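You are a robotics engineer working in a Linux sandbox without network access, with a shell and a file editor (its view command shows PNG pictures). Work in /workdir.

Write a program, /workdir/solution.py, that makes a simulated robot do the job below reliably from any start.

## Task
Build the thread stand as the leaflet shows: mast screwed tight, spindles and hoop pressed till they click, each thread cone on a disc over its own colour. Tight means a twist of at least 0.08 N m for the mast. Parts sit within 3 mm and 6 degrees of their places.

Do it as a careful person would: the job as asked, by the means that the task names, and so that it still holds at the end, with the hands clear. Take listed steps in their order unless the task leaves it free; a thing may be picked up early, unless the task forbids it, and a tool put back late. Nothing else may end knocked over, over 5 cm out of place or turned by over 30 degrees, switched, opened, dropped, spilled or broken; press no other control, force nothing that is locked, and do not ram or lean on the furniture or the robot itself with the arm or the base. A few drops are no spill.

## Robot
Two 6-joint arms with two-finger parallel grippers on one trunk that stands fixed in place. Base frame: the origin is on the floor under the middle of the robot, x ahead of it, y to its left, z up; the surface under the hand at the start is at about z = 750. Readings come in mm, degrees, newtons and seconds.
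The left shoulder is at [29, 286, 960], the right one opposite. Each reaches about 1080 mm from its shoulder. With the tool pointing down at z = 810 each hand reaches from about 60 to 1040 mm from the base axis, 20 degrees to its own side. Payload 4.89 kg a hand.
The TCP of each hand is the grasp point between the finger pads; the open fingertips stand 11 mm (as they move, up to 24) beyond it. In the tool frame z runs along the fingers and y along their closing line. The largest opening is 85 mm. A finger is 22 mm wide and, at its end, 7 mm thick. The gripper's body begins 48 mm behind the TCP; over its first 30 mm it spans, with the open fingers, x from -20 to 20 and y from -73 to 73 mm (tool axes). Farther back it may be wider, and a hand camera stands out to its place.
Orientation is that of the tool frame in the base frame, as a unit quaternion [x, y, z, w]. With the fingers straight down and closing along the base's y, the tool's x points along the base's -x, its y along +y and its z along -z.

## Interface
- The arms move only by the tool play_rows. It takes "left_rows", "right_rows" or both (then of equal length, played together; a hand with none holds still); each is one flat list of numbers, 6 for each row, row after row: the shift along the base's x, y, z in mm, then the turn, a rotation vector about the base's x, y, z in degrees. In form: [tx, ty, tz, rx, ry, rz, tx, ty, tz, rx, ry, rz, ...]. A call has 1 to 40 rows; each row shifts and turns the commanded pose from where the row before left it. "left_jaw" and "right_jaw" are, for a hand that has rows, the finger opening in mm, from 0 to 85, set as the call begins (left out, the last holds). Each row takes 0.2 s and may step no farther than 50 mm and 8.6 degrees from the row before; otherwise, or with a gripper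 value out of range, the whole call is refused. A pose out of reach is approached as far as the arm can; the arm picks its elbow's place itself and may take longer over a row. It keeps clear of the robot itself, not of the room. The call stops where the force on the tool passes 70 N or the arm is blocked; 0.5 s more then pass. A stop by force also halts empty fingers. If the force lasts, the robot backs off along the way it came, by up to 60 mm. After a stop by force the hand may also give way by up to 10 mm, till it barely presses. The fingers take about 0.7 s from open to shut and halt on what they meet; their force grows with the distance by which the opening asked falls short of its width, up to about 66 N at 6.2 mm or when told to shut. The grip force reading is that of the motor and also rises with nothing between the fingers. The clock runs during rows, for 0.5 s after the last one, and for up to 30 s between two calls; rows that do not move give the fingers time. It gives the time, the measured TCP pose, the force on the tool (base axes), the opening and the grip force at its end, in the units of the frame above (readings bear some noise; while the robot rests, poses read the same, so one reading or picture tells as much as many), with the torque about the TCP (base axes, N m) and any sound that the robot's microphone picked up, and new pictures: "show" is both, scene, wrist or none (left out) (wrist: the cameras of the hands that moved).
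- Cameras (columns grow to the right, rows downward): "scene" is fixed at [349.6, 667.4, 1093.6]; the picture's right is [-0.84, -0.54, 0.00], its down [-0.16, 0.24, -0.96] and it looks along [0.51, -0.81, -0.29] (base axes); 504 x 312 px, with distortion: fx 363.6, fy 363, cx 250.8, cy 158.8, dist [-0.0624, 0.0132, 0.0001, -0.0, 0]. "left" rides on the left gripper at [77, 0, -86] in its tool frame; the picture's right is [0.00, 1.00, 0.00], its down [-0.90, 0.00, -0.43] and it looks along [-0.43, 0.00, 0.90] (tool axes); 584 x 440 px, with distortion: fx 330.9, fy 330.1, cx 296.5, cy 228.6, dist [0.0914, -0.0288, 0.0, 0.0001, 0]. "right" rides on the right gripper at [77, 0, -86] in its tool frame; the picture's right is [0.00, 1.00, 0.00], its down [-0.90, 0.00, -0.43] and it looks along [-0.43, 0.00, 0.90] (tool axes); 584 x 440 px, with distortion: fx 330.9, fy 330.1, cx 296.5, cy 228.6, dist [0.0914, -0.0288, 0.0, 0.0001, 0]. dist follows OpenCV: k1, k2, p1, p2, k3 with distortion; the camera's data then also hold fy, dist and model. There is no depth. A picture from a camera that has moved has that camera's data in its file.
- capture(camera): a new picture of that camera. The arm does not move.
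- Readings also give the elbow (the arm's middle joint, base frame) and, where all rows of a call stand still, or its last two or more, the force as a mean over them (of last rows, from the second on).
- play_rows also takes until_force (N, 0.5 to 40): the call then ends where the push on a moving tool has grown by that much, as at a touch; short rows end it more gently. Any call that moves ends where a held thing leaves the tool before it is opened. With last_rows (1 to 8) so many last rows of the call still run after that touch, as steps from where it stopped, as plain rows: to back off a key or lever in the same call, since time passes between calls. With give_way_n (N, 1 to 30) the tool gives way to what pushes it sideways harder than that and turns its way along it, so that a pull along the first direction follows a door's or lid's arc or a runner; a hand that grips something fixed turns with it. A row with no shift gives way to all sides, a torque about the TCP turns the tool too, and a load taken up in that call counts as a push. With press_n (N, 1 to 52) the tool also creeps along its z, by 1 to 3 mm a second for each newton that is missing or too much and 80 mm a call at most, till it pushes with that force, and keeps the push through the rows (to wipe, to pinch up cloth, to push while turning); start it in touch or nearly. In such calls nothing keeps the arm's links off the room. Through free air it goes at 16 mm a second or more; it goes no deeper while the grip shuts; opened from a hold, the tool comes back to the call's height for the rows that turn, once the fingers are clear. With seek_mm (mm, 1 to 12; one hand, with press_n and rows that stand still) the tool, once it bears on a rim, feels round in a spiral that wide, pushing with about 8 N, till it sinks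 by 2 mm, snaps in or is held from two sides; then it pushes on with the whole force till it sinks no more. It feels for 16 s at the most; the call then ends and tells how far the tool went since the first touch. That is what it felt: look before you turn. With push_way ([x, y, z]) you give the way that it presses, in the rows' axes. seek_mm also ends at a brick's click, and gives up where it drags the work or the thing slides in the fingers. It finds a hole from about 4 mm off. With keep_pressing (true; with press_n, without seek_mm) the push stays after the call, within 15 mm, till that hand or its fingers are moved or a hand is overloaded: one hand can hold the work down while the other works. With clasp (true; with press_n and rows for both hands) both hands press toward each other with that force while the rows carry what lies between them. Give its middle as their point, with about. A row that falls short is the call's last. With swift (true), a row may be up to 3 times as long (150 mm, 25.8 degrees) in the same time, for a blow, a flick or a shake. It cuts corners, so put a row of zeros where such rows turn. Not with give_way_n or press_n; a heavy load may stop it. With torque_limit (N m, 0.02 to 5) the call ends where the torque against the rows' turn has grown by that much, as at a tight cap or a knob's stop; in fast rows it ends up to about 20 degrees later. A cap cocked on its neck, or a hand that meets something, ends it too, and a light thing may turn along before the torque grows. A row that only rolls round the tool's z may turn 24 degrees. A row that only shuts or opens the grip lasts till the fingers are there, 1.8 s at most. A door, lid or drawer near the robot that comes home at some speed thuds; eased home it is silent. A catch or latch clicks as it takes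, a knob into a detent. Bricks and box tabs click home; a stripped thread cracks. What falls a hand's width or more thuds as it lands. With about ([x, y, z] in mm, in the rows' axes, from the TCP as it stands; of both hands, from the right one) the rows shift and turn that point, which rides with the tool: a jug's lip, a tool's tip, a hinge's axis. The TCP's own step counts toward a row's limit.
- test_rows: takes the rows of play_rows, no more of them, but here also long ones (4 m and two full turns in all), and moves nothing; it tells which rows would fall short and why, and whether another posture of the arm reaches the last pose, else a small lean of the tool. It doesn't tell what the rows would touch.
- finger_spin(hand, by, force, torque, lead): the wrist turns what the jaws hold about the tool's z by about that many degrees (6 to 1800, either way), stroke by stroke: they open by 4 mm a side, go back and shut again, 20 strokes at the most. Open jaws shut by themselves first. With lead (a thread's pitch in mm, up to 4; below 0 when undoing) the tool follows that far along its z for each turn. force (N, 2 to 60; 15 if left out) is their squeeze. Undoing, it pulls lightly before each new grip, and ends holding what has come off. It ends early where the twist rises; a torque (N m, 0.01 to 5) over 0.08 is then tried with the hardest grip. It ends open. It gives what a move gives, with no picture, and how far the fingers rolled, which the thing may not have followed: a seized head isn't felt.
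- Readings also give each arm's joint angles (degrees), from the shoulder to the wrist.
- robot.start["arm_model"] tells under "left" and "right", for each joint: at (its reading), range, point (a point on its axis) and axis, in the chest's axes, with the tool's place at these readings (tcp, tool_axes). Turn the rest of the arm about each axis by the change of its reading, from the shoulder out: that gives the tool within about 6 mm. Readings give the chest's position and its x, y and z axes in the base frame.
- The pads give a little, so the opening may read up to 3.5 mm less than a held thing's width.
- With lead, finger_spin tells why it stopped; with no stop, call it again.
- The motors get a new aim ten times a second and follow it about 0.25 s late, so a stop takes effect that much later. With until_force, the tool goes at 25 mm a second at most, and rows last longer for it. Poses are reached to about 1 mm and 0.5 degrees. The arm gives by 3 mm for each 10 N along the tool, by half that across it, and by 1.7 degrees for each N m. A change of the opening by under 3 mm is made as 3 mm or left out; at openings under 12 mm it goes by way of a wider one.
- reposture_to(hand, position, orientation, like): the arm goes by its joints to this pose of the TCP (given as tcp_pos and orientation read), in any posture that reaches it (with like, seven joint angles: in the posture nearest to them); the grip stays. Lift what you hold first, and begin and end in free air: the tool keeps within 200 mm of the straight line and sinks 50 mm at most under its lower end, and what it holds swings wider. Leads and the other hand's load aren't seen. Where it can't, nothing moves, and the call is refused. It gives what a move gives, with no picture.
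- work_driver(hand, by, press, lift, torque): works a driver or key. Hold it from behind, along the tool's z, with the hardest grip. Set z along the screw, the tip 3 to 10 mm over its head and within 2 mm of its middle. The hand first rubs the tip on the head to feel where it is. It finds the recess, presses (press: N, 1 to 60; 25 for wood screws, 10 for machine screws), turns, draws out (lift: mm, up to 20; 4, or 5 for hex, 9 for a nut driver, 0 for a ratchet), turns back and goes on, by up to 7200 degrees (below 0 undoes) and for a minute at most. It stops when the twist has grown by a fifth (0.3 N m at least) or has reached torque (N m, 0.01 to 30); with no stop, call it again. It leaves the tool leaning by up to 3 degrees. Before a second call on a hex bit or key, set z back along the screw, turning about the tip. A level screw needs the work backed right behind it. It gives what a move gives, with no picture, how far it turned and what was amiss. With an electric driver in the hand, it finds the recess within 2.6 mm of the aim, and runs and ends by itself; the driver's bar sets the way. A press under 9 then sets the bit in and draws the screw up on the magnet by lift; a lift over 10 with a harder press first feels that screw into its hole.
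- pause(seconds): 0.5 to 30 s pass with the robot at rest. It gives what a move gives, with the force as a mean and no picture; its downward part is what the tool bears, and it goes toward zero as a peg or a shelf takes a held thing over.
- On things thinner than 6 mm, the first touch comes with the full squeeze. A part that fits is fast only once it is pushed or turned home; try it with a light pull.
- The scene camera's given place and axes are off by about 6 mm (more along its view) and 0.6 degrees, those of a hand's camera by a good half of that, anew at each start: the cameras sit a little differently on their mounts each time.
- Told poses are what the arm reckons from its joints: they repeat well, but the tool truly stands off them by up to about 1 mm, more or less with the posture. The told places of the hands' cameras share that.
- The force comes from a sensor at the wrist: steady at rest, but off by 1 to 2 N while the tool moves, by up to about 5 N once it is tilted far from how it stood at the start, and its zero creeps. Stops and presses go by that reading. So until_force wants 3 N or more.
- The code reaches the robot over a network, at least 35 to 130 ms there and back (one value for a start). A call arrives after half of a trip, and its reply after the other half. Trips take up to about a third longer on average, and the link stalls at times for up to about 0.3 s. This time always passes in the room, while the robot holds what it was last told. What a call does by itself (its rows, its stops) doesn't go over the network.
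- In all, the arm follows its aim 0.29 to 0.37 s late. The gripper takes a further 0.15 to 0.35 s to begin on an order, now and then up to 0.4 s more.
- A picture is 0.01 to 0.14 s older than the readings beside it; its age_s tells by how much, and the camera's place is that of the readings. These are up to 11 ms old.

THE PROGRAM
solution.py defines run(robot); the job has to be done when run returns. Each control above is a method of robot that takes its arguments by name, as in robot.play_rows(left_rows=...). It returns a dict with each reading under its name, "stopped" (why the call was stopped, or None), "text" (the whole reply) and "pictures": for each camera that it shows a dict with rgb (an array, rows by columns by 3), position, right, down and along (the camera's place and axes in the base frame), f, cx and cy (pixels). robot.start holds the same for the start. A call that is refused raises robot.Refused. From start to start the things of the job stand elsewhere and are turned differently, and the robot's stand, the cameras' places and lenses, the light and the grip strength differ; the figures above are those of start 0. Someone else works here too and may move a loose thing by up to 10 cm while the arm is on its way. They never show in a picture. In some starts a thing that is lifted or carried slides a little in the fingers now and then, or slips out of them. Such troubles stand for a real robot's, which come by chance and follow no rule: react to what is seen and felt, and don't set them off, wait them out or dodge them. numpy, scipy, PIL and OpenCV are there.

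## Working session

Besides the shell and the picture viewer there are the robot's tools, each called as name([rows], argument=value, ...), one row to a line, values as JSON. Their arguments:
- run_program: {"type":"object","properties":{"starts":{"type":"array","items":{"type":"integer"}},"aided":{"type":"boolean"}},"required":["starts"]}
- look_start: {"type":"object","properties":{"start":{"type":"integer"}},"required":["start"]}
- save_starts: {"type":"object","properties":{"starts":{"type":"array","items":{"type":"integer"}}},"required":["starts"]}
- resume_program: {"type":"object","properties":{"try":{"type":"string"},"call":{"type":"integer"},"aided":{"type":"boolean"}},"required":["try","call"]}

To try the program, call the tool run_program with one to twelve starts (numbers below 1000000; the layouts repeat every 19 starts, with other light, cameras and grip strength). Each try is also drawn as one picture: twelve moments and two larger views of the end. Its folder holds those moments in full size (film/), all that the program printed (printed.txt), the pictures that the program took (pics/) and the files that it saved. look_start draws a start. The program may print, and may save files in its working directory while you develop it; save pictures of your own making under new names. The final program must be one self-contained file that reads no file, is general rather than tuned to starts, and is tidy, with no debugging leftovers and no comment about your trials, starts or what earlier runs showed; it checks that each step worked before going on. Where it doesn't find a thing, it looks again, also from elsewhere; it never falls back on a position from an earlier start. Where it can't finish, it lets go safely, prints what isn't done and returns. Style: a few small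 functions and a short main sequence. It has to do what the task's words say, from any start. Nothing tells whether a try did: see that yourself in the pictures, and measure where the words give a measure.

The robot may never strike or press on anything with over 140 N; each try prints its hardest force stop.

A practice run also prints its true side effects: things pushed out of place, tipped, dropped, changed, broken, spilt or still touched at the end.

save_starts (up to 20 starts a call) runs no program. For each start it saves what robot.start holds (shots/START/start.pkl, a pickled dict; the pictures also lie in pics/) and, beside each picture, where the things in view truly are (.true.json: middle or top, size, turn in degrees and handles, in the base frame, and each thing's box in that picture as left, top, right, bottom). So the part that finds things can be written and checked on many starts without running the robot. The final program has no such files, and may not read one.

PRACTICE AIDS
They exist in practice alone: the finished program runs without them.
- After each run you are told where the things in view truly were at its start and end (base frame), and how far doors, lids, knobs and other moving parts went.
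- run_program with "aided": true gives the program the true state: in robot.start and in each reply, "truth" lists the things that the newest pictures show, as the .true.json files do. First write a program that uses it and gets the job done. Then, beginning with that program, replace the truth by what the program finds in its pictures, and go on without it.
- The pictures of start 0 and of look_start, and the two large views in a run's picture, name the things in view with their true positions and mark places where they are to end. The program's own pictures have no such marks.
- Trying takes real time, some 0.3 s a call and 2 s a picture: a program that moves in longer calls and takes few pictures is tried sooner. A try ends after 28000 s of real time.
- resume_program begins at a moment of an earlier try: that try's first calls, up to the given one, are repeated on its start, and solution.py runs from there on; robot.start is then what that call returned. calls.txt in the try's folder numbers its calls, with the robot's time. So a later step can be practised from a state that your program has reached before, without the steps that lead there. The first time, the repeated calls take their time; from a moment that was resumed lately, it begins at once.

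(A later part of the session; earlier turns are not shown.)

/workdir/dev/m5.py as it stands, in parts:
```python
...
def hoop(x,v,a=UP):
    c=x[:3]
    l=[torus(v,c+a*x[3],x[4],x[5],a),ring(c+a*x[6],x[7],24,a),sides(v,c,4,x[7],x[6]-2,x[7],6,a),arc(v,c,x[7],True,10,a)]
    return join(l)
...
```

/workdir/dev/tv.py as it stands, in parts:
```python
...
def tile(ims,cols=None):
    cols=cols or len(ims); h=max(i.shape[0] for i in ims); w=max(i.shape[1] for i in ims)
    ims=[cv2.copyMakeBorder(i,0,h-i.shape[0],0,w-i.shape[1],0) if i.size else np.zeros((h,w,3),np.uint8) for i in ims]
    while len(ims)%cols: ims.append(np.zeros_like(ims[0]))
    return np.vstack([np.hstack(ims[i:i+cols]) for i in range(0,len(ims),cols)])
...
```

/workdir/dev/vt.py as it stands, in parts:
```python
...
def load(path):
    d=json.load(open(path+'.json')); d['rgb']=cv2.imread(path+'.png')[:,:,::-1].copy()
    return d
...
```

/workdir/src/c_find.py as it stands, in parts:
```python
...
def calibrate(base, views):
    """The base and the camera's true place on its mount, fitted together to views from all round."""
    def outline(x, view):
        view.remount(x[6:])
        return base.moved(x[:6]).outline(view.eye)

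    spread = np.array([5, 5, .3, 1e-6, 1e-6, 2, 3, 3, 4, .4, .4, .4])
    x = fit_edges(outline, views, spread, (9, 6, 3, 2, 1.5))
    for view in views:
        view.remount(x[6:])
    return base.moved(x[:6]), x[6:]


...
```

View /workdir/tmp/a.png

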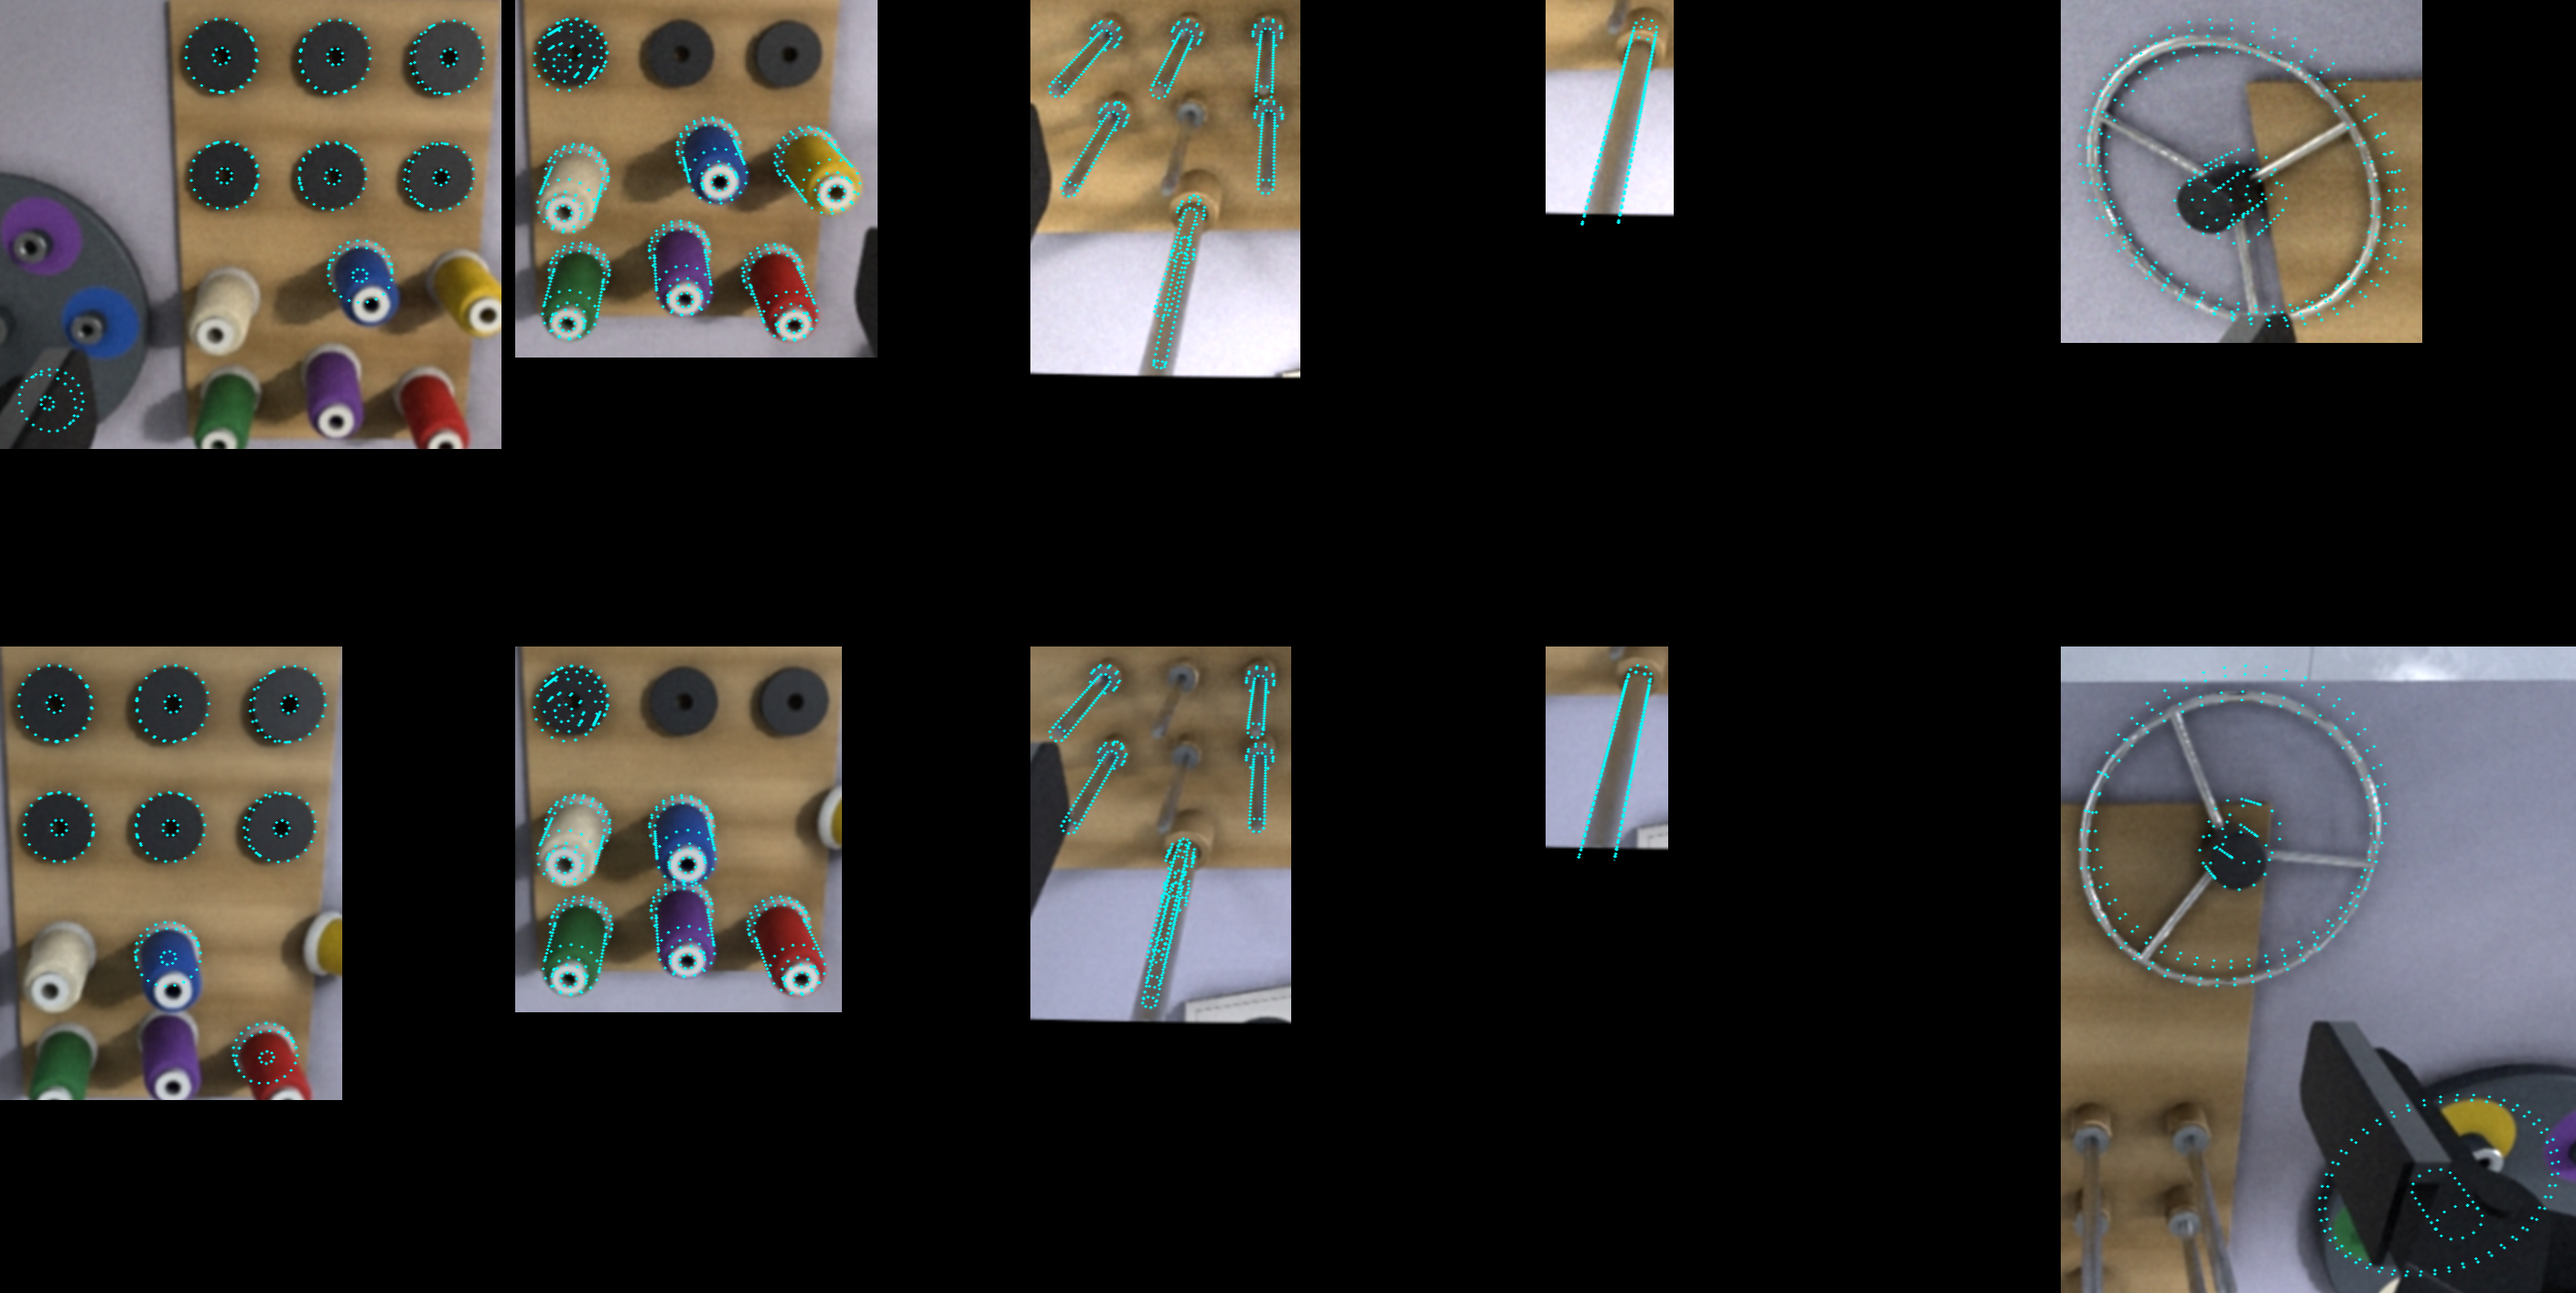

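```bash
cd /workdir/src && cat > a_head.py <<'E'
"""Builds the thread stand: mast, six spindles, six discs, six cones by colour, hoop.

Lengths are mm, angles degrees, forces N. Every part is a turned shape that is found by laying its
outline on the edges in the hand cameras' pictures. A pose is a pair (position, rotation).
"""
import itertools

import cv2
import numpy as np
from scipy.optimize import least_squares
from scipy.spatial.transform import Rotation as Rot

UP = np.array([0., 0., 1.])
TABLE, TRAY = 750., 758.


class Trouble(Exception):
    """A step did not work."""


def unit(v):
    return v / np.maximum(np.linalg.norm(v, axis=-1, keepdims=True), 1e-9)


def grid(*ranges):
    return np.stack(np.meshgrid(*ranges, indexing='ij'), -1).reshape(-1, len(ranges)).astype(float)


def turn(vector):
    return Rot.from_rotvec(vector, degrees=True)


def spin(heading):
    return turn(np.multiply.outer(heading, UP))


def level(heading):
    return spin(heading).apply([1, 0, 0])


def swing(axis):
    """The shortest turn that takes the vertical to an axis."""
    return Rot.from_quat([-axis[1], axis[0], 0, 1.000001 + axis[2]])


def lean(axis):
    return np.degrees(np.arccos(np.clip(axis[..., 2], -1, 1)))


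def pointing(heading, tilt=0.):
    """The fingers down, tilted forward, and then turned to a heading."""
    return spin(heading) * turn(np.multiply.outer(180. - tilt, [0, 1, 0]))


def heading_of(tool):
    q = (tool * pointing(0).inv()).as_quat(canonical=True)
    return np.degrees(2 * np.arctan2(q[..., 2], q[..., 3]))


def inverse(pose):
    return -pose[1].inv().apply(pose[0]), pose[1].inv()


E
cat > b_parts.py <<'E'
# ---------------------------------------------------------------- the parts

def circle(centre, radius, count):
    """Points on a level circle, and its tangents there."""
    angles = np.arange(count) * 360 / count
    return centre + radius * level(angles), level(angles + 90)


class Shape:
    """A turned part, given by the (height, radius) corners of its profile from foot to top.

    rings are further circles that show on it; marks are edges that repeat every period degrees.
    It is gripped at the height grip. On the stand its foot begins to engage entry above its seat
    and comes to rest, before it is screwed, pressed or let slide, rest above it.
    """

    def __init__(self, name, profile, rings=(), marks=(), period=10, grip=0, entry=0, rest=0, floors=(TRAY, TABLE), match=.5):
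        self.name, self.profile, self.period = name, np.array(profile, np.float32), period
        self.grip, self.entry, self.rest, self.floors, self.match = grip, entry, rest, floors, match
        self.height, self.radius = float(profile[-1][0]), float(max(r for _, r in [*profile, *rings]))
        self.width = 2 * np.interp(grip, *self.profile.T)
        self.marks = [np.vstack(arrays) for arrays in zip(*marks, (np.zeros((0, 3)),) * 2)]
        edges = []
        for z, r in [*profile, *rings]:
            count = int(np.clip(r, 8, 48))
            edges += [(z, r, (k + .5) * 2 * np.pi / count, 0, 0) for k in range(count)]
        for (z0, r0), (z1, r1) in zip(profile, profile[1:]):
            count = int((z1 - z0) / 4)
            edges += [(z0 + (z1 - z0) * t, r0 + (r1 - r0) * t, 0, side, (r1 - r0) / (z1 - z0))
                      for t in (np.arange(count) + .5) / max(count, 1) for side in (-1, 1)]
        self.edges = np.array(edges, np.float32)
        walls = [(z, np.interp(z, *self.profile.T)) for z in np.arange(self.height - 10, 0, -10)]
        self.cloud = np.vstack([circle(z * UP, r, int(np.clip(r * .7, 6, 40)))[0] for z, r in [*profile, *rings, *walls]])

    def outline(self, foot, axis, eye, stride=1):
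        """Edge points and tangents as seen from eye, and which are in sight, for many poses at once."""
        z, r, angle, side, slope = self.edges[::stride].T
        foot, axis = np.float32(foot), np.float32(axis)
        to_eye = np.float32(eye) - foot
        high = (to_eye * axis).sum(-1, keepdims=True)
        far = np.linalg.norm(to_eye - high * axis, axis=-1, keepdims=True)
        u = unit(to_eye - high * axis)
        frame = np.stack([u, np.cross(axis, u), axis], -2)
        graze = (r + slope * (high - z)) / np.maximum(far, 1e-3)
        angle = angle + side * np.arccos(np.clip(graze, -1, 1))
        cos, sin, ring = np.cos(angle), np.sin(angle), 1 - side * side
        points = np.stack([r * cos, r * sin, z + 0 * cos], -1)
        tangents = np.stack([slope * cos - ring * sin, slope * sin + ring * cos, side * side + 0 * cos], -1)
        seen = (ring > 0) | (np.abs(graze) < 1)
        ray = unit(np.stack([far, 0 * far, high], -1) - points)
        for step in (1.5, 5, 12, 25, 50):
            x, y, h = np.moveaxis(points + step * ray, -1, 0)
            seen &= np.hypot(x, y) > np.interp(h, *self.profile.T, left=0, right=0) - .2
        return foot[..., None, :] + points @ frame, tangents @ frame, seen


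SOCKETS = 64 * level(60. * np.arange(6))
PATCHES = [circle(69 * way + 14.5 * UP, 26, 40) for way in unit(SOCKETS)]
SPOKES = [(np.outer(np.arange(18, 60, 4), level(a)) + side * level(a + 90) + 4.2 * UP, np.tile(level(a), (11, 1)))
          for a in (0, 120, 240) for side in (-1.8, 1.8)]

BASE = Shape('base', [(0, 100), (14.5, 100)], marks=PATCHES, period=60, match=.3)
MAST = Shape('mast', [(0, 8), (170, 8), (170.1, 4), (182, 4)], grip=148, entry=8, rest=8, floors=(TRAY,), match=.25)
SPINDLE = Shape('spindle', [(0, 4), (10.9, 4), (11, 9), (15, 9), (15.1, 4), (102, 4)],
                grip=76, entry=11, rest=6, floors=(TRAY + 4,), match=.25)
DISC = Shape('disc', [(0, 21), (10, 21)], [(10, 4.8)], grip=6, entry=87, rest=25, match=.55)
CONE = Shape('cone', [(0, 21), (6, 21), (6.1, 17.7), (58, 16.8), (61, 10), (69, 10)], [(69, 4.7)],
             grip=50, entry=77, match=.42)
HOOP = Shape('hoop', [(0, 12), (25, 12)], [(4.2, 62.2), (4.2, 65.4)], marks=SPOKES, period=120,
             grip=20, entry=12, rest=1.5, match=.45)


class Part:
    """A shape at a pose, which is that of the middle of its foot. A cone has its patch's number as colour."""

    def __init__(self, shape, foot, rotation=Rot.identity(), colour=None):
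        self.shape, self.foot, self.rotation, self.colour = shape, np.array(foot, float), rotation, colour
        self.pose, self.axis = (self.foot, rotation), rotation.apply(UP)
        self.middle = self.foot + self.axis * shape.height / 2

    def points(self, local):
        return self.foot + self.rotation.apply(local)

    def carried(self, pose):
        """The part, given in the axes of that pose, in the outer axes."""
        return Part(self.shape, pose[0] + pose[1].apply(self.foot), pose[1] * self.rotation, self.colour)

    def moved(self, change):
        """Shifted by change[:3] and turned about its middle by change[3:]."""
        foot = self.middle + change[:3] + turn(change[3:]).apply(self.foot - self.middle)
        return Part(self.shape, foot, turn(change[3:]) * self.rotation, self.colour)

    def turned(self, angle):
        return self.moved(np.r_[0, 0, 0, angle * self.axis])

    def marks(self):
        points, tangents = self.shape.marks
        return self.points(points), self.rotation.apply(tangents), np.ones(len(points), bool)

    def outline(self, eye):
        return [np.concatenate(pair) for pair in zip(self.shape.outline(self.foot, self.axis, eye), self.marks())]

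    def cloud(self):
        return self.points(self.shape.cloud)


def hand_boxes(opening):
    """The gripper as boxes in the tool frame, each as (lowest corner, highest corner), fingers first."""
    y, tip = opening / 2, fingertip(opening)
    finger = [((-11, y, tip - 12), (11, y + 9, tip)), ((-11, y, tip - 38), (11, y + 14, tip - 12)),
              ((-19, y + 3, tip - 58), (19, y + 31, tip - 38)), ((-19, y + 3, -62), (19, 48 + y * .6, tip - 58))]
    fingers = [box for a, b in finger for box in ((a, b), ((a[0], -b[1], a[2]), (b[0], -a[1], b[2])))]
    body = [((-20, -61 - y * .28, -100), (20, 61 + y * .28, -48)), ((-38, -27, -190), (38, 27, -78)),
            ((-27, -38, -190), (27, 38, -78)), ((-54, -18, -118), (-30, 18, -81)), ((38, -14, -112), (97, 14, -80))]
    return np.array(fingers + body, float)


def corners(box):
    return np.array(list(itertools.product(*box.T)))


def fingertip(opening):
    """How far the fingertips stand beyond the TCP."""
    return np.sqrt(57 ** 2 - (opening / 2 - 5) ** 2) - 32.5


E
rm b_see.py; cat > c_see.py <<'E'
# ---------------------------------------------------------------- seeing

class View:
    """A hand camera's picture, with its edge directions and with the fingers masked out."""

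    def __init__(self, picture, pose, opening, mount):
        self.picture = picture
        self.lens = np.array([[picture['f'], 0, picture['cx']], [0, picture['fy'], picture['cy']], [0, 0, 1]])
        raw = np.dstack([picture['rgb'], np.full(picture['rgb'].shape[:2], 255, np.uint8)])
        raw = cv2.undistort(raw, self.lens, np.array(picture['dist']))
        self.image = cv2.GaussianBlur(np.float32(raw[..., :3]), (0, 0), .7)
        self.image *= 120 / np.percentile(self.image, 70)
        self.free = np.float32(cv2.erode(raw[..., 3], np.ones((5, 5))) > 250)
        self.remount(mount)
        for box in hand_boxes(opening)[:8]:
            self.hide(pose[0] + pose[1].apply(corners(box)))
        gx, gy = (cv2.Sobel(self.image, -1, k, 1 - k) / 8 for k in (1, 0))
        power = (gx * gx + gy * gy).sum(2)
        noise = 3 * np.median(power) + 2
        grain = np.dstack([(gy * gy - gx * gx).sum(2), -2 * (gx * gy).sum(2)]) / (power + noise)[..., None]
        self.fine, self.coarse = (cv2.GaussianBlur(np.float32(grain), (0, 0), blur) for blur in (.5, 1.6))

    def remount(self, mount):
        """Corrects the camera's told place by a shift and a turn in its own axes."""
        axes = Rot.from_matrix([self.picture[k] for k in ('right', 'down', 'along')])
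        self.eye = self.picture['position'] + axes.inv().apply(mount[:3])
        self.matrix = (self.lens @ (turn(mount[3:]) * axes).as_matrix()).T

    def project(self, points):
        q = (points - self.eye.astype(points.dtype)) @ self.matrix.astype(points.dtype)
        return q[..., :2] / np.maximum(q[..., 2:], 5)

    def sample(self, image, uv):
        values = cv2.remap(image, np.float32(uv).reshape(len(uv), -1, 2), None, cv2.INTER_LINEAR)
        return values.reshape(uv.shape[:-1] + image.shape[2:])

    def hide(self, points):
        hull = cv2.convexHull(np.int32(np.round(self.project(points))))
        cv2.fillConvexPoly(self.free, hull, 0)
        cv2.polylines(self.free, [hull], True, 0, 4)

    def signs(self, colour):
        """Where the picture has about this colour or, with none given, where it has edges."""
        if colour is None:
            return np.float32(cv2.blur(np.linalg.norm(self.fine, axis=2), (9, 9)) > .3)
        return cv2.dilate(np.float32(np.linalg.norm(tint(self.image) - tint(colour), axis=2) < .16), np.ones((5, 5)))


def tint(colour):
    """A colour without its brightness."""
    return unit(np.asarray(colour) + 10.)


def colour_at(points, views):
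    """The median colour over the last but one axis of points and over the views that show them."""
    colours = [np.where(view.sample(view.free, uv)[..., None] > .9, view.sample(view.image, uv), np.nan)
               for view in views for uv in [view.project(points)]]
    return np.ma.median(np.ma.masked_invalid(np.concatenate(colours, -2)), -2).filled(255)


def likeness(outline, views, sharpness='fine'):
    """How well the pictures' edges run along outline(eye): 1 at best, about 0 by chance."""
    total = weight = 0
    for view in views:
        points, tangents, seen = outline(view.eye)
        uv = view.project(points)
        du, dv = np.moveaxis(view.project(points + tangents) - uv, -1, 0)
        grain, free = view.sample(getattr(view, sharpness), uv), view.sample(view.free, uv)
        length = np.hypot(du, dv) + 1e-6
        total += (seen * free * (grain[..., 0] * (du * du - dv * dv) + grain[..., 1] * 2 * du * dv) / length).sum(-1)
        weight += (seen * (.15 + .85 * free) * length).sum(-1)
    return total / (weight + 1e-6)


def nearest_edges(view, points, tangents, seen, reach):
    """For each outline point the edge pixel across it, the direction across and a weight."""
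    uv = view.project(points)
    along = unit(view.project(points + tangents) - uv)
    across = along[:, ::-1] * [1, -1]
    steps = np.arange(-reach - 1, reach + 1.01, .5)
    line = uv[:, None] + steps[:, None] * across[:, None]
    profile = sum(view.sample(view.image, line + k * along[:, None]) for k in (-1.2, 0, 1.2)) / 3
    slope = np.linalg.norm(profile[:, 2:] - profile[:, :-2], axis=2)
    before, here, after = slope[:, :-2], slope[:, 1:-1], slope[:, 2:]
    peak = (here >= before) & (here >= after)
    best = np.arange(len(uv)), np.argmax(here * peak * np.exp(-(steps[2:-2] / reach) ** 2), 1)
    a, b, c = before[best], here[best], after[best]
    offset = steps[2:-2][best[1]] + .25 * np.clip((a - c) / np.minimum(a - 2 * b + c, -1e-6), -1, 1)
    weight = seen * view.sample(view.free, uv) * peak[best] * np.clip((b - 1.5) / 5, 0, 1)
    return uv + offset[:, None] * across, across, weight


def fit_edges(outline, views, ways, reaches):
    """The change, made up of the rows of ways, that lays outline(change, view) on the pictures' edges."""
    x = np.zeros(len(ways))
    for reach in reaches:
        edges = [nearest_edges(view, *outline(x @ ways, view), reach) for view in views]

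        def misses(x):
            points = [outline(x @ ways, view)[0] for view in views]
            return np.concatenate([((view.project(p) - uv) * across).sum(1) * weight
                                   for view, p, (uv, across, weight) in zip(views, points, edges)] + [x])

        def slopes(x):
            here = misses(x)
            return np.transpose([(misses(x + step) - here) / .05 for step in np.eye(len(x)) * .05])

        x = least_squares(misses, x, slopes, loss='soft_l1', f_scale=reach / 8, max_nfev=4).x
    return x @ ways


def freedom(*spreads):
    """Ways to move: how far a part is expected to shift along and turn about x, y and z."""
    return np.diag(spreads)[np.flatnonzero(spreads)]


def refine(part, views, ways, reaches=(4, 2.5, 1.5)):
    return part.moved(fit_edges(lambda change, view: part.moved(change).outline(view.eye), views, ways, reaches))


def is_seen(part, views):
    return likeness(part.outline, views) > part.shape.match


E
rm c_find.py; cat > d_find.py <<'E'
# ---------------------------------------------------------------- finding

def best_poses(shape, feet, axes, views, count):
    """The parts that match best among these poses, no two of them at the same place."""
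    for stride, keep in ((5, 4000), (1, 1500)):
        score = [likeness(lambda eye: shape.outline(feet[k:k + 4000], axes[k:k + 4000], eye, stride), views, 'coarse')
                 for k in range(0, len(feet), 4000)]
        order = np.argsort(-np.concatenate(score + [[]]))[:keep]
        feet, axes = feet[order], axes[order]
    found = []
    while len(feet) and len(found) < count:
        found.append(Part(shape, feet[0], swing(axes[0])))
        others = np.linalg.norm(feet + axes * shape.height / 2 - found[-1].middle, axis=1) > 15
        feet, axes = feet[others], axes[others]
    return found


def orient(part, views):
    """The part turned about its axis so that its marks match."""
    if len(part.shape.marks[0]) == 0:
        return part
    angles = np.arange(-part.shape.period / 2, part.shape.period / 2, 2)
    return max(map(part.turned, angles), key=lambda p: likeness(lambda eye: p.marks(), views, 'coarse'))


def directions(leans, step):
    return np.vstack([spin(np.linspace(0, 360, int(360 * np.sin(np.radians(a)) / step) + 1, endpoint=False))
                      .apply(turn([0, a, 0]).apply(UP)) for a in leans])


def resting_poses(shape, views, spots, floors, axes, colour=None):
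    """Poses in which the shape rests on a floor; if it is tipped, only where the pictures show something."""
    heights, radii = shape.profile.T
    rises = np.max((shape.height / 2 - heights) * axes[:, 2:] + radii * np.hypot(*axes[:, :2].T)[:, None], 1)
    signs = [view.signs(colour) for view in views]
    feet, turned = [], []
    for floor, rise in itertools.product(floors, np.unique(rises.round(1))):
        middles = np.c_[spots, np.full(len(spots), floor + rise)]
        votes = sum(view.sample(view.free * (2 * sign - 1), view.project(middles)) for view, sign in zip(views, signs))
        middles = middles[(votes > .5) | (len(axes) == 1)]
        for axis in axes[rises.round(1) == rise]:
            feet.append(middles - axis * shape.height / 2)
            turned.append(np.tile(axis, (len(middles), 1)))
    return np.vstack(feet), np.vstack(turned)


def spots_round(centre, radius, step=3):
    spots = grid(*[np.arange(-radius, radius + 1, step)] * 2)
    return centre[:2] + spots[np.hypot(*spots.T) <= radius]


def find_base(view, like=Rot.identity()):
    """The base, wherever it stands in one picture and turned nearest to like, or None."""
    poses = resting_poses(BASE, [view], spots_round(np.array([750, 0]), 340, 4), [TABLE], UP[None])
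    bases = [orient(Part(BASE, plate.foot, like), [view]) for plate in best_poses(BASE, *poses, [view], 4)]
    bases = [refine(base, [view], freedom(5, 5, 3, 0, 0, 3), (6, 3, 2)) for base in bases]
    base = max(bases, key=lambda base: likeness(base.outline, [view]))
    return base if is_seen(base, [view]) else None


def calibrate(base, views):
    """The base and the camera's true place on its mount, fitted together to views from all round."""
    def outline(change, view):
        view.remount(change[6:])
        return base.moved(change[:6]).outline(view.eye)

    base = Part(BASE, [*base.foot[:2], TABLE], base.rotation)
    change = fit_edges(outline, views, freedom(10, 10, .5, 0, 0, 5, 8, 8, 12, 1, 1, 1), (9, 6, 3, 2, 1.5))
    for view in views:
        view.remount(change[6:])
    return base.moved(change[:6]), change[6:]


def patch_colours(base, views):
    spots = np.stack([circle(69 * way + BASE.height * UP, 21, 12)[0] for way in unit(SOCKETS)])
    return colour_at(base.points(spots.reshape(-1, 3)).reshape(spots.shape), views)


def cone_colour(cone, views, colours):
    """The number of the patch that has the colour of this cone's thread."""
    thread = cone.points(np.vstack([circle(z * UP, 10, 6)[0] for z in (25, 35, 45)]))
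    return int(np.argmin(np.linalg.norm(tint(colours) - tint(colour_at(thread, views)), axis=1)))


def overlap(a, b):
    """Whether two fitted parts claim the same room."""
    spines = [p.points(np.outer(np.linspace(.1, .9, 12) * p.shape.height, UP)) for p in (a, b)]
    gap = np.linalg.norm(spines[0][:, None] - spines[1], axis=2).min()
    return gap < max(.38 * (a.shape.width + b.shape.width), 7)


def detect(shape, views, poses, count, known):
    """Up to count parts near the given poses that the pictures bear out and that are none of those known."""
    parts = [refine(orient(part, views), views, freedom(3, 3, 1.5, 8, 8, 3 * (shape is HOOP)))
             for part in best_poses(shape, *poses, views, 2 * count + 4)]
    found = []
    for part in sorted(parts, key=lambda part: -likeness(part.outline, views)):
        if len(found) < count and is_seen(part, views) and not any(overlap(part, other) for other in found + known):
            found.append(part)
    return found


def find_parts(shape, views, centre, count, known, colours):
    """Up to count parts of a shape round a place: first those that stand, then those that lean or lie."""
    spots = spots_round(centre, 230)
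    found = detect(shape, views, resting_poses(shape, views, spots, shape.floors, UP[None]), count, known)
    axes = {CONE: directions((20, 35, 50, 65, 80, 93), 14), DISC: directions((10, 20), 12), HOOP: directions((7, 14), 6)}
    axes = axes.get(shape, directions((90,), 5))
    for colour in range(6) if shape is CONE else [None]:
        if shape is CONE:
            for cone in found:
                cone.colour = cone_colour(cone, views, colours)
        if len(found) < count and (colour is None or all(part.colour != colour for part in found + known)):
            poses = resting_poses(shape, views, spots, (TABLE, TRAY), axes, None if colour is None else colours[colour])
            found += detect(shape, views, poses, count - len(found) if colour is None else 1, found + known)
    for cone in found if shape is CONE else []:
        cone.colour = cone_colour(cone, views, colours)
    return found


E
cat > e_arm.py <<'E'
# ---------------------------------------------------------------- moving

def between(start, end, step):
    """Poses in steps from start (left out) to end; the hand turns by way of heading 0, as its wrist must."""
    headings = [heading_of(pose[1]) for pose in (start, end)]
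    leans = [(pose[1] * pointing(h).inv()).as_rotvec(degrees=True) for pose, h in zip((start, end), headings)]
    angle = abs(headings[1] - headings[0]) + np.linalg.norm(leans[1] - leans[0])
    count = int(max(np.linalg.norm(end[0] - start[0]) / step, angle / 8)) + 1
    places, tipped, turned = (np.linspace(a, b, count + 1)[1:] for a, b in ((start[0], end[0]), leans, headings))
    return places, turn(tipped) * pointing(turned)


def raised(pose, height):
    return pose[0] + height * UP, pose[1]


def backed(pose, distance):
    return pose[0] - distance * pose[1].apply(UP), pose[1]


class Arm:
    """One arm with its hand and camera. load is the part that it holds, in the tool frame."""

    def __init__(self, robot, side):
        self.robot, self.side, self.reply = robot, side, robot.start
        self.sign = 1 if side == 'left' else -1
        self.shoulder = np.add(robot.start['chest position'], robot.start['arm_model'][side]['point'][0])
        self.mount, self.colours, self.load = np.zeros(6), None, None

    def read(self, name):
        return np.array(self.reply[f'{self.side}_{name}'])

    @property
    def pose(self):
        return self.read('tcp_pos'), Rot.from_quat(self.read('orientation'))

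    @property
    def opening(self):
        return float(np.clip(self.read('grip_width'), 0, 85))

    @property
    def held(self):
        return self.load.carried(self.pose)

    def look(self):
        self.reply = self.robot.capture(camera=self.side)
        return View(self.reply['pictures'][self.side], self.pose, self.opening, self.mount)

    def play(self, rows, jaw=None, **options):
        """Plays rows and tells why they were stopped, if they were."""
        options[f'{self.side}_rows'] = np.ravel(rows).tolist()
        if jaw is not None:
            options[f'{self.side}_jaw'] = float(np.clip(jaw, 0, 85))
        self.reply = self.robot.play_rows(**options)
        if self.load and self.opening < self.load.shape.width - 5:
            name, self.load = self.load.shape.name, None
            raise Trouble(f'the {name} slipped out of the fingers')
        return self.reply['stopped']

    def jaw(self, opening):
        self.play(np.zeros((6, 6)), opening)

    def follow(self, poses, step=35, jaw=None, **options):
        """Goes straight from pose to pose, with a halt at each; tells why it was stopped, if it was."""
        rows, last = [], self.pose
        for pose in poses:
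            for place, tool in zip(*between(last, pose, step)):
                rows.append(np.r_[place - last[0], (tool * last[1].inv()).as_rotvec(degrees=True)])
                last = place, tool
            rows += [np.zeros(6)] * 2
        for k in range(0, len(rows), 40):
            stopped = self.play(rows[k:k + 40], jaw, **options)
            if stopped:
                return stopped

    def move(self, *poses, **options):
        stopped = self.follow(poses, **options)
        if stopped or np.linalg.norm(self.pose[0] - poses[-1][0]) > 25:
            raise Trouble(f'the {self.side} hand did not get to its place: {stopped}')

    def feel(self, pose, step=4.5, force=5):
        """Goes slowly to a pose; True if it touched something on the way."""
        return bool(self.follow([pose], step, until_force=force))

    def wrist(self, places, tools):
        """The middles of the three wrist joints for these poses."""
        fingers = tools.apply(UP)
        last = places - 242 * fingers
        x, y = np.moveaxis(last - self.shoulder, -1, 0)[:2]
        across = level(np.degrees(np.arctan2(y, x) + self.sign * np.arcsin(127 / np.hypot(x, y))) + 90)
        middle = last - 100 * unit(np.cross(fingers, across))
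        return np.stack([middle + self.sign * 127 * across, middle, last], -2)

    def reaches(self, places, tools):
        stretch = np.linalg.norm(self.wrist(places, tools)[..., 0, :] - self.shoulder, axis=-1)
        return (stretch < 803) & (np.abs(heading_of(tools)) < 146) & (lean(-tools.apply(UP)) < 62)

    def within_reach(self, pose):
        """The pose, drawn toward the shoulder as far as need be."""
        way = unit((self.shoulder - pose[0]) * [1, 1, 0])
        return next((p for k in range(0, 400, 5) for p in [(pose[0] + k * way, pose[1])] if self.reaches(*p)), pose)

    def room(self, places, tools, opening, cloud, load=None):
        """For each pose the least distance of hand, wrist and load from the cloud's points and from the table."""
        cloud = cloud[np.linalg.norm(cloud - places[:, None], axis=2).min(0) < 400]
        cloud = np.vstack([cloud, np.zeros(3)])
        local = np.float32((cloud - places[:, None]) @ tools.as_matrix())
        boxes, wrist = np.float32(hand_boxes(opening)), self.wrist(places, tools)
        gaps = [np.linalg.norm(local - np.clip(local, *box), axis=2) for box in boxes]
        gaps += [np.linalg.norm(cloud - wrist[:, k, None], axis=2) - 70 for k in range(3)]
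        gaps += [places[:, 2:] + tools.as_matrix()[:, 2] @ np.vstack([corners(box) for box in boxes[4:]]).T - TRAY,
                 wrist[..., 2] - 70 - TRAY]
        if load:
            x, y, z = np.moveaxis((local - load.foot) @ load.rotation.as_matrix(), -1, 0)
            gaps.append(np.max([np.hypot(x, y) - load.shape.radius, -z, z - load.shape.height], 0))
        return np.hstack(gaps).min(1)

    def travel(self, goal, cloud, jaw=None):
        """Goes up, across and down to a pose, on the shortest of some ways that has room."""
        start, best = self.pose, (-np.inf, None)
        top = max(start[0][2], goal[0][2])
        aside = np.cross(unit((goal[0] - start[0]) * [1, 1, 0]), UP)
        for rise, bend in sorted(grid([0, 30, 60, 100, 150], [0, 60, -60, 120, -120]), key=lambda w: w[0] + abs(w[1])):
            way = [self.within_reach(raised(pose, top + rise - pose[0][2])) for pose in (start, goal)]
            if bend:
                places, tools = between(*way, 5)
                way.insert(1, (places[len(places) * 2 // 3] + bend * aside, tools[len(places) * 2 // 3]))
            legs = [between(a, b, 12) for a, b in zip(way, way[1:])]
            path = np.vstack([leg[0] for leg in legs]), Rot.concatenate([leg[1] for leg in legs])
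            room = self.room(*path, max(jaw or 0, self.opening), cloud, self.load).min() - 100 * (not self.reaches(*path).all())
            best = max(best, (room, way), key=lambda option: option[0])
            if room > 12:
                break
        if best[0] < 2:
            raise Trouble(f'there is no free way for the {self.side} hand')
        way = [b for a, b in zip([start] + best[1], best[1]) if b is not best[1][0] or np.linalg.norm(a[0] - b[0]) > 1]
        self.move(*way, *([goal] if np.linalg.norm(way[-1][0] - goal[0]) > .1 else []), jaw=jaw)

    def relax(self, unloaded):
        """Gives way till the hand feels no more force than it did in free air."""
        for _ in range(4):
            force = self.read('ft_force') - unloaded
            if np.linalg.norm(force) < 3:
                return
            self.play([np.r_[force * [.15, .15, .3], 0, 0, 0], np.zeros(6), np.zeros(6)])

    def press(self, force):
        """Presses straight down till the force is reached; True if something clicked."""
        unloaded = self.read('ft_force')
        self.play(np.zeros((16, 6)), press_n=force, push_way=[0, 0, -1])
        clicked = 'snap' in self.reply['text'] or 'click' in self.reply['text']
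        self.relax(unloaded)
        return clicked


E
grep -rh "snap\|twist" /workdir/runs/00[6-9]_start0/printed.txt | cut -c1-330 | head -12; grep -h "press_n" /workdir/runs/00[6-9]_start0/solution.py | cut -c1-200 | head
```

```text
            A.rows(np.zeros((8,6)),press_n=f,tag='press%d'%f); say('tip',A.p-off-t)
        A.rows(np.zeros((6,6)),press_n=f,tag='press%d'%f); say('hub',A.p-off-top)
        A.rows(np.zeros((6,6)),press_n=f,tag='press%d'%f); say('hub',A.p-off-top)
        A.rows(np.zeros((5,6)),press_n=f,tag='press%d'%f); say('hub',A.p-off-top, A.r['text'].split('chest axes')[1])
        A.rows(np.zeros((5,6)),press_n=f,tag='press%d'%f); say(A.r['text'].split('chest axes')[1])
```

```bash
cd /workdir; ls runs/006_start0; grep -h -i "snap\|twist\|press\|spin" runs/00[6-9]_start0/log.txt runs/006_start0/printed.txt 2>/dev/null | cut -c1-260 | head -24; sed -n 1,3p runs/006_start0/calls.txt | cut -c1-200
```

```text
calls.txt
film
film.png
log.txt
pics
printed.txt
solution.py
spin r t=154 [699.8 -34.2 942. ] F [-0.6, 0.1, -0.1] M [-0.01, -0.07, 0.0] w 24.4 0.1 ['fingers rolled: 1030.0', 'strokes: 7']
spin r t=216 [700.1 -34.5 939.8] F [-0.6, 1.0, 0.3] M [-0.13, -0.06, 0.0] w 24.4 0.1 ['fingers rolled: 900.0', 'strokes: 6']
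spin r t=259 [700.1 -34.4 938.8] F [-0.8, 0.6, -0.4] M [-0.07, -0.1, -0.01] w 24.4 0.0 ['fingers rolled: 228.0', 'strokes: 5', 'stopped: the twist at the wrist rose to the torque asked for']
stopped: the twist at the wrist rose to the torque asked for
press15 r t=289 [696.1 -97.4 858.6] F [-4.4, 0.7, 14.3] M [-0.18, 0.21, 0.01] w 8.1 65.2 
press30 r t=292 [696.4 -97.1 853.9] F [-9.2, 0.4, 28.4] M [-0.13, 0.2, 0.0] w 8.1 66.3 ['heard: snap']
press50 r t=294 [697.6 -95.7 831. ] F [-7.1, 2.2, 36.0] M [0.0, 0.23, -0.02] w 8.1 65.2 
press15 r t=324 [642.9 -61.5 858.2] F [-3.9, 0.9, 14.5] M [-0.1, 0.25, 0.0] w 8.1 66.0 
press30 r t=327 [643.  -61.1 853.5] F [-7.8, 0.7, 30.6] M [-0.21, 0.25, 0.0] w 8.1 65.9 ['heard: snap']
press50 r t=329 [643.3 -59.8 831.7] F [-7.7, 3.4, 35.7] M [-0.04, 0.23, -0.02] w 8.1 65.7 
press10 r t=400 [701.  -34.8 950.8] F [-0.7, 0.9, 1.0] M [-0.13, -0.08, 0.02] w 0.0 53.0 
press20 r t=402 [701.  -34.8 916.2] F [-0.8, 1.0, 0.5] M [-0.15, -0.09, 0.01] w 0.0 53.2 
press30 r t=404 [701.2 -34.9 880.4] F [-0.8, 0.4, 0.5] M [-0.07, -0.1, 0.02] w 0.0 53.0 
press40 r t=406 [701.2 -34.6 843.9] F [-1.0, 0.9, 0.6] M [-0.15, -0.14, 0.01] w 0.0 53.2 
press10 r t=438 [699.4 -34.3 982. ] F [-7.1, 0.5, 7.8] M [-0.2, -0.08, 0.0] w 23.9 65.9 
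press20 r t=439 [699.4 -34.3 981.9] F [-8.3, -0.4, 19.8] M [-0.22, 0.06, 0.01] w 23.9 65.8 
press30 r t=441 [699.3 -34.4 981.7] F [-6.4, 0.1, 29.2] M [-0.12, 0.01, 0.02] w 23.9 65.7 
press40 r t=443 [700.2 -34.1 978.2] F [-8.8, -2.0, 38.3] M [-0.02, -0.02, 0.01] w 23.9 65.7 
press5 r t=353 [700.3 -34.5 982.4] F [-1.0, 0.2, 4.3] M [-0.12, -0.07, 0.0] w 23.9 65.8 
press10 r t=355 [700.4 -34.5 982.4] F [-1.8, 0.1, 9.9] M [-0.18, -0.04, 0.01] w 23.9 65.6 
press20 r t=357 [700.1 -34.6 982.3] F [-0.9, 0.3, 18.2] M [-0.13, -0.09, 0.0] w 23.9 65.3 
press30 r t=358 [700.2 -34.4 982.1] F [-1.5, 0.0, 29.8] M [-0.13, -0.06, 0.01] w 23.9 66.4 
press36 r t=360 [700.4 -34.4 982. ] F [-2.1, -0.2, 35.1] M [-0.11, -0.07, 0.0] w 23.9 65.7 
press30 r t=374 [700.1 -34.2 993.3] F [-4.0, -1.0, 29.0] M [-0.18, 0.0, -0.01] w 23.1 66.1 
1 2.1 s play_rows
2 4.2 s play_rows
3 8.2 s play_rows
```

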